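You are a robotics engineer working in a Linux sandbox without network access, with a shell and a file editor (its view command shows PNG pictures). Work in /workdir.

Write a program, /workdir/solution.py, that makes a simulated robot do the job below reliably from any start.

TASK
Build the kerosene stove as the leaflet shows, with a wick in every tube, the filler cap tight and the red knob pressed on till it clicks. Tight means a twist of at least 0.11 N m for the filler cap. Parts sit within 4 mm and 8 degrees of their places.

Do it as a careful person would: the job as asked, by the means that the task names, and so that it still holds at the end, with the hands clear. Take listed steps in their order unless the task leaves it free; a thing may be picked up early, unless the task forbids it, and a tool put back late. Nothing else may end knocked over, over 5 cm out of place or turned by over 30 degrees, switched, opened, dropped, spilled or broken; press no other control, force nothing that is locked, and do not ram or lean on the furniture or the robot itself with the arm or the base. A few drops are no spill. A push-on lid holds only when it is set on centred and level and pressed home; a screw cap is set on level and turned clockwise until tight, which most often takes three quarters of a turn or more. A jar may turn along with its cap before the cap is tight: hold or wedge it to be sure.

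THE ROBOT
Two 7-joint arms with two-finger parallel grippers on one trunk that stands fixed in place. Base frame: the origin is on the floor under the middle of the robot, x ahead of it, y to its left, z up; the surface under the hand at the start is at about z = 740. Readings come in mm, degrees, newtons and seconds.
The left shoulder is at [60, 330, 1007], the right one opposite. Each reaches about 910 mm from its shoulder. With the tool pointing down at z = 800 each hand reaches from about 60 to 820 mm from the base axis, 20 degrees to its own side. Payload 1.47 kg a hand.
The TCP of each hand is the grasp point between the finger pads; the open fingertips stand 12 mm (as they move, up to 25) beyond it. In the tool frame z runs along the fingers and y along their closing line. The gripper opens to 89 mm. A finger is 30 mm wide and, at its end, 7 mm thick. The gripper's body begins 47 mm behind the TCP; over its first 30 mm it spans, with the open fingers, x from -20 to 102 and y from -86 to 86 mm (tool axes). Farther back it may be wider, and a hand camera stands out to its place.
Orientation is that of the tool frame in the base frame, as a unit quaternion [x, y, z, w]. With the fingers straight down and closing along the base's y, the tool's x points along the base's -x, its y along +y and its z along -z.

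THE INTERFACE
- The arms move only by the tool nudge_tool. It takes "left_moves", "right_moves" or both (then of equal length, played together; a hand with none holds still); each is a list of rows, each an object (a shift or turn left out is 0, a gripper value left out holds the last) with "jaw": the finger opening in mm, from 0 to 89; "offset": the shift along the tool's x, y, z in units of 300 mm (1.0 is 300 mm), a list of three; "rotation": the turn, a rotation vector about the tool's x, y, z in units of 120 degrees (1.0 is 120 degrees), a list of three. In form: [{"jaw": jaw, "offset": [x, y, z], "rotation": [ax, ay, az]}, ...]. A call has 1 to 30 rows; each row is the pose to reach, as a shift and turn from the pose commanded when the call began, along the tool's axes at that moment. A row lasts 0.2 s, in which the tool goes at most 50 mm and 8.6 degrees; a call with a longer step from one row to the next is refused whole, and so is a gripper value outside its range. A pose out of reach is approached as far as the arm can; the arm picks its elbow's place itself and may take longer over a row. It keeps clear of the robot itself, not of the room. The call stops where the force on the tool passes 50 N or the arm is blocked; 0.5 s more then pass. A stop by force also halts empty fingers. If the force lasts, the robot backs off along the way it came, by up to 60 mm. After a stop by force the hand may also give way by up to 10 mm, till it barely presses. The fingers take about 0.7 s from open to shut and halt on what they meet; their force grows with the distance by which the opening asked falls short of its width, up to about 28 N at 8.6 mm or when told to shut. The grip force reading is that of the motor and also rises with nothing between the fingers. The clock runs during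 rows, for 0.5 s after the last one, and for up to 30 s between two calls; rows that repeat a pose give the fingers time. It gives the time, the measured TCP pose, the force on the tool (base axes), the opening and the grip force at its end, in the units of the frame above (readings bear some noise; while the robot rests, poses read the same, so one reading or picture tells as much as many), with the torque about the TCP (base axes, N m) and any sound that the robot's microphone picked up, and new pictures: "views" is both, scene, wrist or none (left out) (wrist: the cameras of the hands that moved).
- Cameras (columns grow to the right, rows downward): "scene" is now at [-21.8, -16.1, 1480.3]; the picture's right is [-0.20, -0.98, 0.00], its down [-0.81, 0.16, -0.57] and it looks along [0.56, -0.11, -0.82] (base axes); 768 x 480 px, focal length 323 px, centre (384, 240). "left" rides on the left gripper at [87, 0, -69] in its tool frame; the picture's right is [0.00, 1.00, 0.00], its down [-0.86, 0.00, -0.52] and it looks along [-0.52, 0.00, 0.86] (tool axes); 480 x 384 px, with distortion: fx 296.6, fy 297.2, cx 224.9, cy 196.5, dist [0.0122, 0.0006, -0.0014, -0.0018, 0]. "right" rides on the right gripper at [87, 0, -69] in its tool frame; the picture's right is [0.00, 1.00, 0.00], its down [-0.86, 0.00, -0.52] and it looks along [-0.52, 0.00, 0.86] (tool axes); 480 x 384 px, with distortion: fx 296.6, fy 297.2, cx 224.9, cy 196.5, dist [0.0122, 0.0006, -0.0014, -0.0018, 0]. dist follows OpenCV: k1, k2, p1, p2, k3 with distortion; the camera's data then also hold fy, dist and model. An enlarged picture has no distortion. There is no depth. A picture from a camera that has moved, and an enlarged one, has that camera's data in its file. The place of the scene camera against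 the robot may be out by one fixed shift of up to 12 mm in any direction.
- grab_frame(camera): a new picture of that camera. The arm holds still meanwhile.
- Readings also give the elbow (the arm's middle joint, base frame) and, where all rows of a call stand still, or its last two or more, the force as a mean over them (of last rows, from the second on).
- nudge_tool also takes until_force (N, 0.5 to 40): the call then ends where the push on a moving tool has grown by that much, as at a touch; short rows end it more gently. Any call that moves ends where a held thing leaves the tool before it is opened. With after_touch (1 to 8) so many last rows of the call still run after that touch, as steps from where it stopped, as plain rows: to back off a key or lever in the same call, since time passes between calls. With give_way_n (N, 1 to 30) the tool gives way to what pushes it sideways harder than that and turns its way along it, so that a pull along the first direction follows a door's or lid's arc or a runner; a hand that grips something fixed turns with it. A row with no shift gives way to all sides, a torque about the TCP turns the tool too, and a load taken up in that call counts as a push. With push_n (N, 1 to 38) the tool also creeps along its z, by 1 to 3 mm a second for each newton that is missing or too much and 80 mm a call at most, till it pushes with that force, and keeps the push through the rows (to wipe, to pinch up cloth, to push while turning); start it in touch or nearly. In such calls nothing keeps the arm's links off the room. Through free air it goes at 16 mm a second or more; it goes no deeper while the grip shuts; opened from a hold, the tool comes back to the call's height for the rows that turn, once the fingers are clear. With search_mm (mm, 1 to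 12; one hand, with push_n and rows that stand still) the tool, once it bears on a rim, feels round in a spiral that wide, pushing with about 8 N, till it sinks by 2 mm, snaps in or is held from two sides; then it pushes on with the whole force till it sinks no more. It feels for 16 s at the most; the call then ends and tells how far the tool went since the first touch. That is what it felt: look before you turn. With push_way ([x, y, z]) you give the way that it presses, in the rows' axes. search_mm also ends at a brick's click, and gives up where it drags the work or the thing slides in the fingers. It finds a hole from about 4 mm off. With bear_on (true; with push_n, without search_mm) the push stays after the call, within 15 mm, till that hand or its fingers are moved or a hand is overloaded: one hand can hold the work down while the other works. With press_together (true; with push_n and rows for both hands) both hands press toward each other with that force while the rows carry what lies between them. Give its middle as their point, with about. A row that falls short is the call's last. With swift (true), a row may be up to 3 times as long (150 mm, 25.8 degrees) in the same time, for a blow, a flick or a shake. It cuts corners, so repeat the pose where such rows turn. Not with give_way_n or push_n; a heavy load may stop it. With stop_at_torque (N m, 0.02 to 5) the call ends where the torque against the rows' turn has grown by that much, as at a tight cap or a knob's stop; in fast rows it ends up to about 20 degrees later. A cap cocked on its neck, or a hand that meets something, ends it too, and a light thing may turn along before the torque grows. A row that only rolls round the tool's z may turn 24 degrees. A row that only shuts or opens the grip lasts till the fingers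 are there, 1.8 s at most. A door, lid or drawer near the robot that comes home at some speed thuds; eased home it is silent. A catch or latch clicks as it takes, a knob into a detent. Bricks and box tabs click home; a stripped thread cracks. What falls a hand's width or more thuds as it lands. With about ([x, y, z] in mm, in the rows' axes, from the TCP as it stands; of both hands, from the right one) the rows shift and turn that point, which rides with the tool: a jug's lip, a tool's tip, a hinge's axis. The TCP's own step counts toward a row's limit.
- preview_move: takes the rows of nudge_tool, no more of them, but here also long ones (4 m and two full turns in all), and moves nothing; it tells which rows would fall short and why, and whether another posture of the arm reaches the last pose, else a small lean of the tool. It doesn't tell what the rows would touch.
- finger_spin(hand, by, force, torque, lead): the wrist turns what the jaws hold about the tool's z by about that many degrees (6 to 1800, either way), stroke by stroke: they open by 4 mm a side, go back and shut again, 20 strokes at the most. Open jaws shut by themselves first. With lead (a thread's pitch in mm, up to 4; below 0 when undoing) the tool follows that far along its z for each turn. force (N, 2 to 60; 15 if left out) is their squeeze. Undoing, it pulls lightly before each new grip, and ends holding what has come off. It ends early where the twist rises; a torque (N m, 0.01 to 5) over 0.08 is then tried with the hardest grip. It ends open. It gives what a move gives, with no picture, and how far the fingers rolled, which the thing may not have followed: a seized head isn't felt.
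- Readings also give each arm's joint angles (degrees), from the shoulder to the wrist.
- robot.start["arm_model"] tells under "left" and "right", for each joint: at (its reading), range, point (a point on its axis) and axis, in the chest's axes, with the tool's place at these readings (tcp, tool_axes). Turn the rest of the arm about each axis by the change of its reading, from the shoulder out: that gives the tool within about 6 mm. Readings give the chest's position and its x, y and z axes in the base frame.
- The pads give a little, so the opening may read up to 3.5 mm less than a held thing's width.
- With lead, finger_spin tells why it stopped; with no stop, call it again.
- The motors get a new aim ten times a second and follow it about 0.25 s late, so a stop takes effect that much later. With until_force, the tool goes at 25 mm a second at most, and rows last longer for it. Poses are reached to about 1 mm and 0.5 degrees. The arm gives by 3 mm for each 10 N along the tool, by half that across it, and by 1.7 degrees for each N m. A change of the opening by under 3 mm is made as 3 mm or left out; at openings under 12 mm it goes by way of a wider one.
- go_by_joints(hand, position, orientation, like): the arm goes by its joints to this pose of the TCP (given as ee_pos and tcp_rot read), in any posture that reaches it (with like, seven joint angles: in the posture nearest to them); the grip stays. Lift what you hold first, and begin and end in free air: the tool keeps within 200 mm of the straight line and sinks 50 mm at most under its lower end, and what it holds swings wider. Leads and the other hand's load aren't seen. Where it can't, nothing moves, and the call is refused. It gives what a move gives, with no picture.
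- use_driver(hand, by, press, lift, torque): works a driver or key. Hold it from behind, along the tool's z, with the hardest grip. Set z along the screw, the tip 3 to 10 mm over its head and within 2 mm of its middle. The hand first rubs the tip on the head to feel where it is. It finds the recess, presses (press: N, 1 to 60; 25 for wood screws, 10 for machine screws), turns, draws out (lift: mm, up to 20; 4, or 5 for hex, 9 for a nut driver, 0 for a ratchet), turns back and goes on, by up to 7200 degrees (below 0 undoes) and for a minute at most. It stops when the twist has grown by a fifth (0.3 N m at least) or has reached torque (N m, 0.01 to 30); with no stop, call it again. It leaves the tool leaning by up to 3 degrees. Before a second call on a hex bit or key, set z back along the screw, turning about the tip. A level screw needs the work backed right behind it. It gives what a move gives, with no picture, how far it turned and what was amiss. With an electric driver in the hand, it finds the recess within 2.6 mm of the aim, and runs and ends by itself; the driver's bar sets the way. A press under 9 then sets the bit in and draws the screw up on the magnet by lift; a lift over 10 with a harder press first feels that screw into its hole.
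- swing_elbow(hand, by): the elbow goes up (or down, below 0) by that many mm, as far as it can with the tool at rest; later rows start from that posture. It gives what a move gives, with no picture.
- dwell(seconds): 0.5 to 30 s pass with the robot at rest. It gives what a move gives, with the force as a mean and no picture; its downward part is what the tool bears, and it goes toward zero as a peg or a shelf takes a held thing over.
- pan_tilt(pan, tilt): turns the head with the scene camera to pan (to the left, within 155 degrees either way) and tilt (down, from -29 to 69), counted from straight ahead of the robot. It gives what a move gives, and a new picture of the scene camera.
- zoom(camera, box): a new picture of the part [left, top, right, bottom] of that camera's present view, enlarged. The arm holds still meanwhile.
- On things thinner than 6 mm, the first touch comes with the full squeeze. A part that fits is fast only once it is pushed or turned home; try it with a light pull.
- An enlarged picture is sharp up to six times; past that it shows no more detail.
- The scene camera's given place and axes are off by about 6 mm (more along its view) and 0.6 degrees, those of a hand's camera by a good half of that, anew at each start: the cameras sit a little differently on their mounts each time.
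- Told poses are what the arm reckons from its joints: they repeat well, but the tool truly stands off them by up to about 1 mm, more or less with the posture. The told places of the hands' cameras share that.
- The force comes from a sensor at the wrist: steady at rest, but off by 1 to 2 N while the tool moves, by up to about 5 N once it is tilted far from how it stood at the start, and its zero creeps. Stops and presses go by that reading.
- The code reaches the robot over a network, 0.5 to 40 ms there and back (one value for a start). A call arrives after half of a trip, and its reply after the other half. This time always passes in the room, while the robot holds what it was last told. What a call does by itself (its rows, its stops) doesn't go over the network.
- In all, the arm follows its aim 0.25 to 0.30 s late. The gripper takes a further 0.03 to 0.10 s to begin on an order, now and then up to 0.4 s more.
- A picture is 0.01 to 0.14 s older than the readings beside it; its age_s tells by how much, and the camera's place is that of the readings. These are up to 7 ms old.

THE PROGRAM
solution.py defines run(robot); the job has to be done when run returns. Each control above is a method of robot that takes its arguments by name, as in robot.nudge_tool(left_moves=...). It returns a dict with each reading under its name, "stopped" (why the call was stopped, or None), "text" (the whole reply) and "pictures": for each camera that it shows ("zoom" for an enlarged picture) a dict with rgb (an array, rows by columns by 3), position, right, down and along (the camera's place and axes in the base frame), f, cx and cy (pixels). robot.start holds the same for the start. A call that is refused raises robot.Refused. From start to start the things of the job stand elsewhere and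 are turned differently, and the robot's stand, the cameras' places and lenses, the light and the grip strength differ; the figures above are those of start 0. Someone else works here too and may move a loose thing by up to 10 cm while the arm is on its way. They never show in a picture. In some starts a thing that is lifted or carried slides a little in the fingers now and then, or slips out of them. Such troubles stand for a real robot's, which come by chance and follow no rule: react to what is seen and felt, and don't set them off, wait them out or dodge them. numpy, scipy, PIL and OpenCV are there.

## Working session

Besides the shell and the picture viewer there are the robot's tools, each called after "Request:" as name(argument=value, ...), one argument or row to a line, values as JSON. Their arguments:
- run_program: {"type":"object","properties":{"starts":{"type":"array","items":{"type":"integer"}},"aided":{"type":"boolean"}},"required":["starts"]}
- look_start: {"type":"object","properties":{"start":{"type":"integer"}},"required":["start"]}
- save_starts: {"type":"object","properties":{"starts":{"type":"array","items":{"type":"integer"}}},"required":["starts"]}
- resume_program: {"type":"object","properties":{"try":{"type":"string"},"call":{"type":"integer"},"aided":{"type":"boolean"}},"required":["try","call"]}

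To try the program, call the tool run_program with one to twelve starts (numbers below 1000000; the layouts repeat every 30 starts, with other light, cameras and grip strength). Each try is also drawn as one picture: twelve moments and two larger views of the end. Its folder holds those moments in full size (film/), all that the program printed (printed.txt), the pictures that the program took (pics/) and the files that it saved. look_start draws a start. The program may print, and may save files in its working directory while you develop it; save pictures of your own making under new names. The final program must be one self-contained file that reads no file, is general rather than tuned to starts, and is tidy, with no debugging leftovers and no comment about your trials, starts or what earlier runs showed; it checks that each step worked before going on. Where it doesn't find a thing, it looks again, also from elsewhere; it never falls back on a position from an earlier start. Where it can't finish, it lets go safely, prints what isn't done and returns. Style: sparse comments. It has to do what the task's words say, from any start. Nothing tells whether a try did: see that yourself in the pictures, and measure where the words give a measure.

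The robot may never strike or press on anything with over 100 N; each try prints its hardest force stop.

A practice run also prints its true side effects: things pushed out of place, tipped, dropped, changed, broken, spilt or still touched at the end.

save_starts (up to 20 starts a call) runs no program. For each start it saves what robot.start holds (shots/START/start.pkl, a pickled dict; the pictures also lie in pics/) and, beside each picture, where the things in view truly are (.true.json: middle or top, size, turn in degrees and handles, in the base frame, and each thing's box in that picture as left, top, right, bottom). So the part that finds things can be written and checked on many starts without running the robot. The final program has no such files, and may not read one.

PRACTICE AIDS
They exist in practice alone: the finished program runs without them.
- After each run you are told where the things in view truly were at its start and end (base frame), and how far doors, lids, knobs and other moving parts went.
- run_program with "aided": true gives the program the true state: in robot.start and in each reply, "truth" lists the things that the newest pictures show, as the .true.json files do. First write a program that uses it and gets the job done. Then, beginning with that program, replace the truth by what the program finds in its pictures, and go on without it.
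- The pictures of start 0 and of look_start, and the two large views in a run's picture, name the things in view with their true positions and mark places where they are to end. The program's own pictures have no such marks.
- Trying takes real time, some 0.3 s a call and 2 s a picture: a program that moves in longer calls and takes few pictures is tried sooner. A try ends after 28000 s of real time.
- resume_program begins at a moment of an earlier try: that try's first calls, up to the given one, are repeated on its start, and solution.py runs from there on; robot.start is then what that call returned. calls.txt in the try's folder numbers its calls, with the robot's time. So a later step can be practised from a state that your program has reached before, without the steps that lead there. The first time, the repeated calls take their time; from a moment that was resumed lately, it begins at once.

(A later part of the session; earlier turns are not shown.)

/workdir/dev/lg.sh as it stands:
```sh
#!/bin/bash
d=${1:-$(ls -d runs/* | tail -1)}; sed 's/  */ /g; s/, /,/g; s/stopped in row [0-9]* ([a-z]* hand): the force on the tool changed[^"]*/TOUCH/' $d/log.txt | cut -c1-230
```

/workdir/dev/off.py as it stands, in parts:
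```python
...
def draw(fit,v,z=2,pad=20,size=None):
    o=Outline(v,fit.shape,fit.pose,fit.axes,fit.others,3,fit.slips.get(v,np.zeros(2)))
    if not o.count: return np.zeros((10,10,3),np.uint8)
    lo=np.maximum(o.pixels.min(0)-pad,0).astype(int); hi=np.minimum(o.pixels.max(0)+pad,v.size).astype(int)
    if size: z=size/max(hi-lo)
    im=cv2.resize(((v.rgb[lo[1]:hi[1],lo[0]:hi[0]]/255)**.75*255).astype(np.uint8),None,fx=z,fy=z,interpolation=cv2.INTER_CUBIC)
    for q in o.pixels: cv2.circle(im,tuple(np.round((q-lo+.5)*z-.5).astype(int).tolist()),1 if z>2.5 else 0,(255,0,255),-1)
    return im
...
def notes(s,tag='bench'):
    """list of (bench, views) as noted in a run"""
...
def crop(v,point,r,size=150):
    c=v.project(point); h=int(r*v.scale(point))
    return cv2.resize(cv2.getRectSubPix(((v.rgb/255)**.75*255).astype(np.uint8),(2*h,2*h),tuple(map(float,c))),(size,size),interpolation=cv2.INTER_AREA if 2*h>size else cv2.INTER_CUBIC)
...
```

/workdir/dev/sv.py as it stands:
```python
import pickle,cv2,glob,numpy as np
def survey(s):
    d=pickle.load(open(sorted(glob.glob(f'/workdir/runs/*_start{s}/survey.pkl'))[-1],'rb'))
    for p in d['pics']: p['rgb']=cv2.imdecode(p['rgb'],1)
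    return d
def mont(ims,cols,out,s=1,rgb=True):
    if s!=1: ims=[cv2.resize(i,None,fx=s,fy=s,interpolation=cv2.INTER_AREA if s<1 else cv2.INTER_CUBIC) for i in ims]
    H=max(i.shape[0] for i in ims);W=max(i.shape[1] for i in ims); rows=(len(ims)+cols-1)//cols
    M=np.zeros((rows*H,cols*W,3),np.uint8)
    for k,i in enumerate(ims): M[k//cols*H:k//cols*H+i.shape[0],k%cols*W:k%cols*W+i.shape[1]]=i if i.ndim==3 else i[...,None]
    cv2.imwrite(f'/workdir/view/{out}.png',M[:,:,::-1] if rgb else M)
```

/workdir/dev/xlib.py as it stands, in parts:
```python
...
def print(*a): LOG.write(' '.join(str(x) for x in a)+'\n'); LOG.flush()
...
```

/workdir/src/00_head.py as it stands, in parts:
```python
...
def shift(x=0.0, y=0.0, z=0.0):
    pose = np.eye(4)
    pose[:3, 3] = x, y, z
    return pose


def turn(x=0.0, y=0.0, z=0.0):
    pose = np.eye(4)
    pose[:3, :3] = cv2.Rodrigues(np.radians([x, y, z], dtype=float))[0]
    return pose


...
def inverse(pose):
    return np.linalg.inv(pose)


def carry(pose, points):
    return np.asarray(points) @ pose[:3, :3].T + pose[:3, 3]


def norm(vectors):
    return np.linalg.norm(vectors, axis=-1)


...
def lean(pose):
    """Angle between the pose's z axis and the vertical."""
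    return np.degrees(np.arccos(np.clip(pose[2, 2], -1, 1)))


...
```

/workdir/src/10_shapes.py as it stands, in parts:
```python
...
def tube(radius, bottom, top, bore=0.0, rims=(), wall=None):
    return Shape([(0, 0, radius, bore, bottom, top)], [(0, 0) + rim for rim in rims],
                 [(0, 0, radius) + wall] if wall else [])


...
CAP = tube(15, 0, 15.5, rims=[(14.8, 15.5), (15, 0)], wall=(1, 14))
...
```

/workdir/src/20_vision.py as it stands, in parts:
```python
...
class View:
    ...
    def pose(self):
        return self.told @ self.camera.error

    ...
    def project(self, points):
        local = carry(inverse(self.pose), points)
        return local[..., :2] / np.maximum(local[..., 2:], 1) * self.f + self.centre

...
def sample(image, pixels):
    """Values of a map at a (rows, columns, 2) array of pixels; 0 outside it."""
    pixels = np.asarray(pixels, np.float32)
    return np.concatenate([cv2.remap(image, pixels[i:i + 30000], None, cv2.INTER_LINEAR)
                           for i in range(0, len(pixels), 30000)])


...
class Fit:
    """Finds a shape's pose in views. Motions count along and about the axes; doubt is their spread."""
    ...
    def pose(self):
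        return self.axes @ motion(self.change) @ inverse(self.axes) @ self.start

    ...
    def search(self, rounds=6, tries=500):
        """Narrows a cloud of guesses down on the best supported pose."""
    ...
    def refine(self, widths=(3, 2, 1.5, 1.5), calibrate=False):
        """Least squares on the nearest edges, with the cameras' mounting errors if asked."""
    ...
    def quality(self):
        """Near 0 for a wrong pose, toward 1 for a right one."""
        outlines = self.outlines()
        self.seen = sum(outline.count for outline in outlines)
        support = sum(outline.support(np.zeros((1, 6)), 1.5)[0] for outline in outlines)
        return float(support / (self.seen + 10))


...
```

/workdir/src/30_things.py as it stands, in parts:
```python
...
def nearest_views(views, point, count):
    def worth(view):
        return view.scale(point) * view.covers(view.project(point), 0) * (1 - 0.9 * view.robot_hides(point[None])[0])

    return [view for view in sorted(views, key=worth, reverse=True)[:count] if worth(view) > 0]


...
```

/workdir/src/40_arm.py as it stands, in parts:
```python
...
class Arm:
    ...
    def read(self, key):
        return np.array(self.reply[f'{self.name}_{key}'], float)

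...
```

View /workdir/view/a.png

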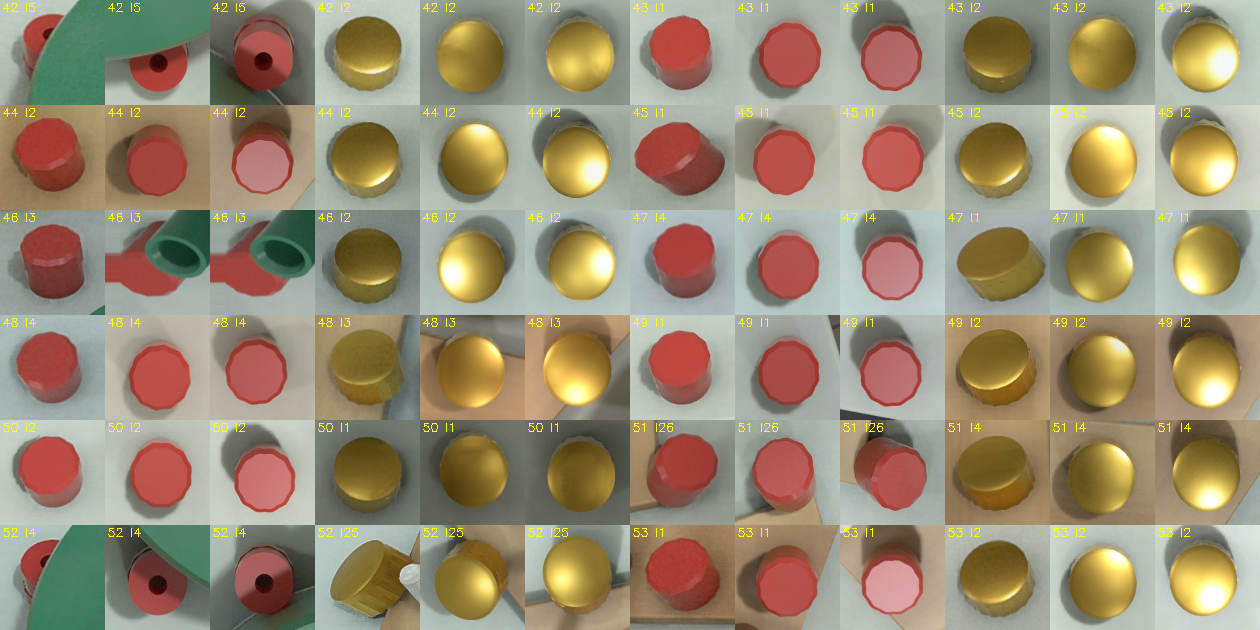

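```bash
cd /workdir; cat > dev/t10.py <<'E'
exec(open('/workdir/dev/off.py').read())
ims=[]
for s in (42,52,51):
    for b,vs in notes(s):
        for p in b.loose:
            if p.name in('red knob','filler cap'): print(s,p.name,p.pose[:3,3],carry(inverse(b.tank.pose),p.pose[:3,3]),norm(p.pose[:2,3]-b.tank.pose[:2,3]))
        k=[p for p in b.loose if p.name=='red knob'][0]
        for v in nearest_views([v for v in vs if v.camera.arm],k.middle,2): ims.append(crop(v,k.middle,170,300))
for b,vs in notes(48):
    for v in nearest_views(vs,np.array([241,-241,800.]),3): ims.append(crop(v,np.array([241,-241,800.]),130,300))
for b,vs in notes(52):
    for v in nearest_views(vs,np.array([440,374,780.]),3): ims.append(crop(v,np.array([440,374,780.]),130,300))
    for p in b.loose:
        if p.name=='wick':
            q=carry(p.pose,[[[0,0,45]]])
            print([(v.camera.name[0],(sample(np.float32(v.tones),v.project(q))[0,0]-v.camera.white).round(2).tolist()) for v in nearest_views(vs,p.middle,5)]); break
mont(ims,4,'a')
E
python3 dev/t10.py
```

```text
42 red knob [680.21 119.28 741.54] [ -64.63 -109.35    1.54] 127.02132952883852
42 filler cap [432.09 -32.8  742.06] [183.17  43.24   2.06] 188.20807168006795
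52 red knob [584.6  159.88 741.14] [ -71.2  -104.3     1.14] 126.28394933951625
52 filler cap [447.04 499.18 747.97] [  24.57 -457.68    7.97] 458.3353788182965
51 red knob [286.1  114.07 744.87] [ 182.02 -141.71    4.87] 230.6805859446235
51 filler cap [527.17 137.46 749.59] [ -58.87 -166.99    9.59] 177.06509336726796
[('s', [-0.019999999552965164, -0.05999999865889549, -0.17000000178813934]), ('s', [-0.029999999329447746, -0.05999999865889549, -0.12999999523162842]), ('s', [-0.029999999329447746, -0.05999999865889549, -0.15000000596046448]), ('r', [-0.009999999776482582, -0.05000000074505806, 0.029999999329447746]), ('r', [0.009999999776482582, -0.019999999552965164, -0.17000000178813934])]
```

View /workdir/view/a.png

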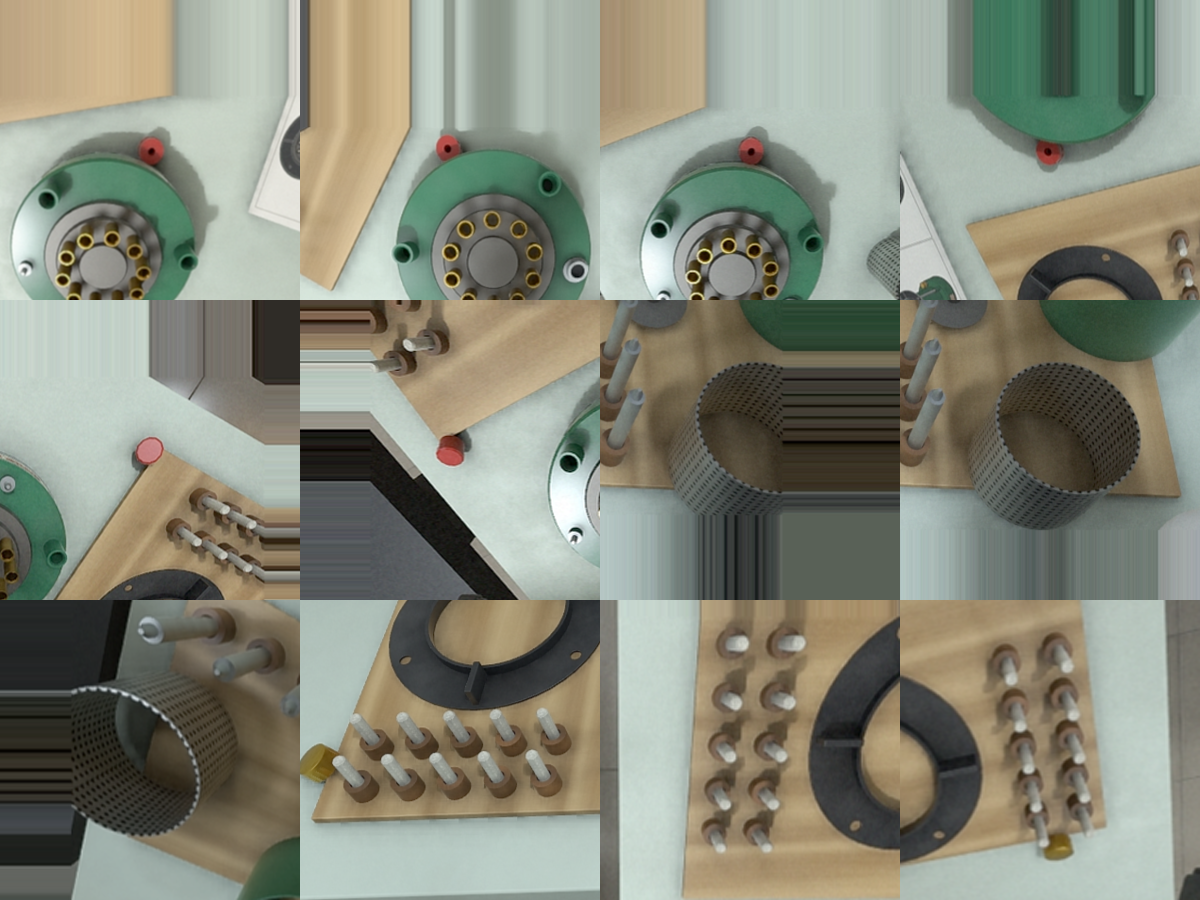

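```bash
cd /workdir; cat > dev/t11.py <<'E'
exec(open('/workdir/dev/off.py').read())
ims=[]
K=(tube(13.7,14,21,rims=[(13.6,19.8),(12.4,21),(13.6,14)],wall=(14.5,19.5))+tube(12.6,0,14,rims=[(12.6,0),(4,0)],wall=(1,13)))
def show(s,name,shape,flip,idx):
    for b,vs in notes(s,'close'):
        p=[p for p in b.loose if p.name==name][0]; vs=vs[:3] if name=='red knob' else vs[3:]
        pose=p.pose@shift(z=21)@turn(y=180) if flip else p.pose
        f=Fit(shape,pose,shift(*p.middle),[2,2,2,4,4,0],vs,[b.tank]).search().refine()
        print(s,f.pose[:3,3],round(lean(f.pose),1),round(f.quality(),2))
        for i in idx: ims.append(draw(f,vs[i],size=300))
show(42,'red knob',K,1,[2]); show(52,'red knob',K,1,[2]); show(51,'red knob',K,0,[0,2]); show(46,'red knob',K,0,[0]); show(45,'red knob',K,0,[0])
show(52,'filler cap',CAP,0,[0,1])
mont(ims,4,'a')
E
python3 dev/t11.py; ls runs/013_start69/ | grep fit | tr '\n' ' '
```

```text
42 [679.43 119.55 766.77] 177.3 0.66
52 [585.58 158.63 767.98] 175.1 0.59
51 [287.53 116.04 747.78] 28.7 0.48
46 [789.35 -20.55 739.21] 2.1 0.56
45 [322.21 558.43 739.8 ] 2.8 0.54
52 [447.31 500.32 753.23] 24.0 0.68
fit001_refit.jpg fit002_refit.jpg 
```

View /workdir/view/a.png

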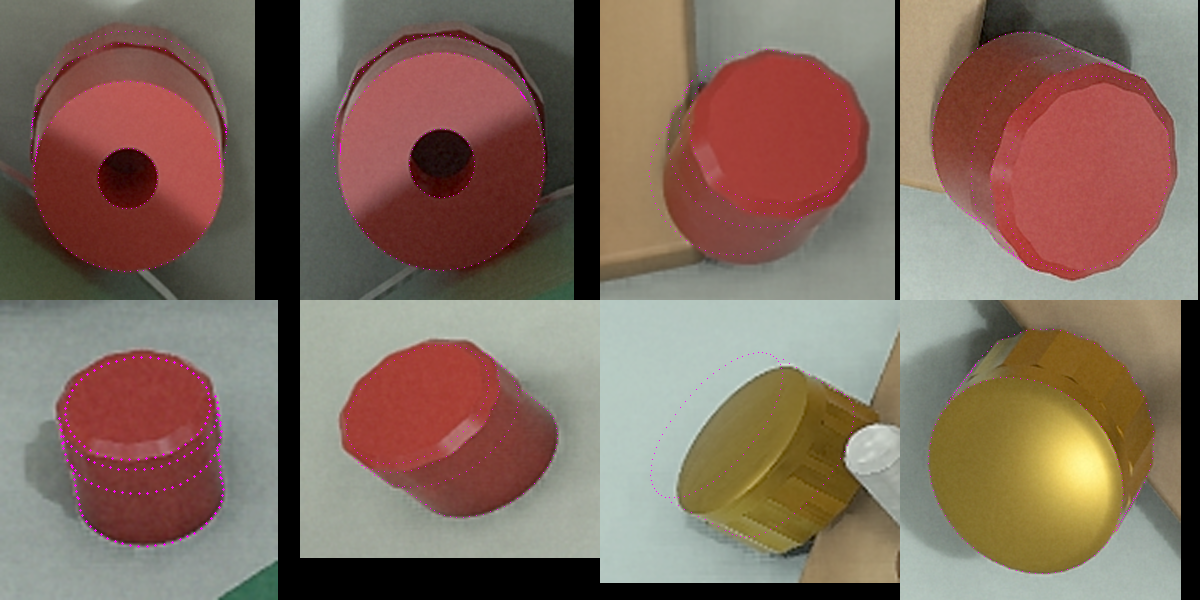

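```bash
cd /workdir; bash dev/lg.sh runs/013_start64 | sed -n '543,$p' | grep -E ' l \[|TROUBLE' | sed 's/ F \[[^]]*\] Tz [-0-9.]* w [0-9.]*//' | cut -c1-150 | head -42; grep -h 'held q' runs/013_start{64,66,76}/log.txt | python3 -c "
import sys,re,numpy as np
for l in sys.stdin:
    d=np.array(re.search(r' d \[([^]]*)\]',l).group(1).split(),float); r=np.array(re.search(r'rot \[([^]]*)\]',l).group(1).split(),float)
    if np.linalg.norm(d)>3.3 or np.linalg.norm(r)>3.5: print(l[:60],d,r)
"
```

```text
 play19 t 834.7 l [329.5,370.1,1150.1] y-90 l0 q [-40,-39,18,118,11,99,65] 
 play16 t 843.9 l [637.1,301.0,1095.7] y-146 l0 q [-23,26,39,65,-16,92,46] 
 play14 t 847.9 l [576.9,7.4,1073.5] y-114 l0 q [10,34,38,57,-20,93,108] 
 play22 t 853.8 l [567.9,-80.6,1082.5] y136 l10 q [9,39,54,57,-32,85,9] 
 play22 t 859.8 l [481.0,-95.0,1074.0] y26 l0 q [8,43,72,60,-42,99,-88] 
 play13 t 864.0 l [500.0,139.2,1095.6] y64 l0 q [-55,25,97,94,-24,89,-73] 
 play27 t 870.6 l [358.7,330.3,1150.2] y-128 l0 q [-131,39,151,114,-17,100,73] 
 play8 t 873.0 l [329.2,370.1,1150.1] y-90 l0 q [-141,43,154,117,-17,102,105] 
 untwist t 877.1 l [329.4,370.0,1150.0] y-90 l0 q [-9,-36,0,118,0,97,81] 
 play16 t 931.0 l [671.5,351.6,1064.2] y-88 l0 q [-5,30,5,59,-2,90,91] 
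 play16 t 935.4 l [526.4,9.6,1074.0] y-74 l0 q [23,18,13,75,-4,85,143] 
 play22 t 941.6 l [575.2,-63.7,1083.0] y176 l10 q [22,33,29,56,-22,85,43] 
 play20 t 947.4 l [553.5,-39.8,1094.1] y76 l10 q [4,35,50,58,-18,90,-57] 
 play13 t 951.6 l [675.5,200.2,1113.7] y102 l20 q [-21,34,45,58,-6,85,-61] 
 play29 t 958.6 l [330.6,370.0,1150.1] y-90 l0 q [-60,-45,27,117,19,103,54] 
 play18 t 1014.2 l [593.2,369.0,1096.0] y-164 l0 q [-46,18,52,80,-14,88,21] 
 play17 t 1018.9 l [530.9,-73.0,1083.7] y-144 l20 q [20,35,48,60,-45,96,95] 
 play22 t 1024.9 l [555.5,-88.6,1083.7] y106 l10 q [5,47,72,54,-43,92,-16] 
 play22 t 1030.8 l [472.8,-57.4,1074.8] y-4 l0 q [-6,49,91,72,-50,102,-113] 
 play15 t 1035.8 l [411.7,258.9,1095.9] y46 l0 q [-77,58,130,114,-42,106,-78] 
 play27 t 1042.4 l [350.0,344.1,1150.1] y-144 l0 q [-133,41,151,115,-18,101,56] 
 play10 t 1045.2 l [330.4,369.9,1150.1] y-90 l0 q [-142,43,154,117,-17,101,104] 
 untwist t 1049.4 l [329.5,370.3,1149.6] y-90 l0 q [-9,-36,0,118,0,97,81] 
 play15 t 1101.1 l [393.8,312.8,848.6] y-100 l0 q [-6,-15,9,154,4,40,79] 
 play4 t 1102.7 l [393.3,314.9,849.0] y-100 l0 q [-6,-15,9,154,3,41,79] 
 play3 t 1105.1 l [394.4,314.6,849.0] y-100 l0 q [-6,-15,9,153,3,40,79] 
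 play10 t 1107.9 l [394.1,314.7,809.3] y-100 l0 q [-6,-8,9,156,3,32,80] 
 play3 t 1109.5 l [394.1,314.7,809.7] y-100 l0 q [-6,-8,9,155,2,32,80] 
 play5 t 1111.4 l [394.2,314.7,850.3] y-100 l0 q [-6,-15,9,153,3,41,79] 
 play20 t 1117.3 l [511.6,-34.7,916.0] y-142 l0 q [17,25,25,93,-12,63,85] 
 play5 t 1120.5 l [514.7,-33.8,916.7] y-142 l2 q [16,26,26,93,-10,63,83] 
 play5 t 1122.2 l [514.5,-32.8,905.4] y-142 l2 q [16,26,26,94,-10,61,83] 
 play9 t 1124.8 l [514.7,-33.1,897.4] y-142 l2 q [16,27,25,95,-10,60,83] 
 play11 t 1127.9 l [514.5,-33.9,871.9] y-142 l2 q [17,29,25,96,-11,57,83] ["TOUCH"]
 play3 t 1129.5 l [514.5,-34.0,871.9] y-142 l2 q [17,29,25,96,-11,57,83] 
 play7 t 1131.7 l [514.9,-33.8,913.9] y-142 l2 q [16,26,25,93,-9,62,82] 
TROUBLE no wick is to be seen
 play6 t 1135.1 l [514.8,-34.1,963.8] y-142 l2 q [17,24,25,88,-8,70,82] 
 play21 t 1142.2 l [330.3,370.0,1149.7] y-90 l0 q [-11,-36,1,118,1,97,80] 
 play16 t 1151.6 l [637.9,300.7,1095.2] y-145 l0 q [-1,23,6,65,-2,91,38] 
 play14 t 1155.6 l [577.2,7.1,1073.6] y-114 l0 q [26,30,8,57,-4,92,100] 
 play22 t 1161.5 l [567.9,-80.3,1082.7] y136 l10 q [23,31,25,59,-13,80,1] 
  fit149 held q 0.45 [('l', 132, 0.45), ('s', 372, 0.45)] at [-2.63  1.48 -2.26] [-1.5 -1.   0.9]
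  fit121 held q 0.80 [('r', 223, 0.86), ('s', 213, 0.75)] at [-6.57  9.65 -8.14] [4.3 3.2 0. ]
  fit156 held q 0.42 [('l', 165, 0.33), ('s', 325, 0.48)] at [ 2.28 -2.22 -6.61] [ 1.2 -1.4 -1.4]
  fit159 held q 0.39 [('l', 183, 0.41), ('s', 332, 0.37)] at [-2.42  1.84 -2.57] [ 4.  -1.1  1.1]
```

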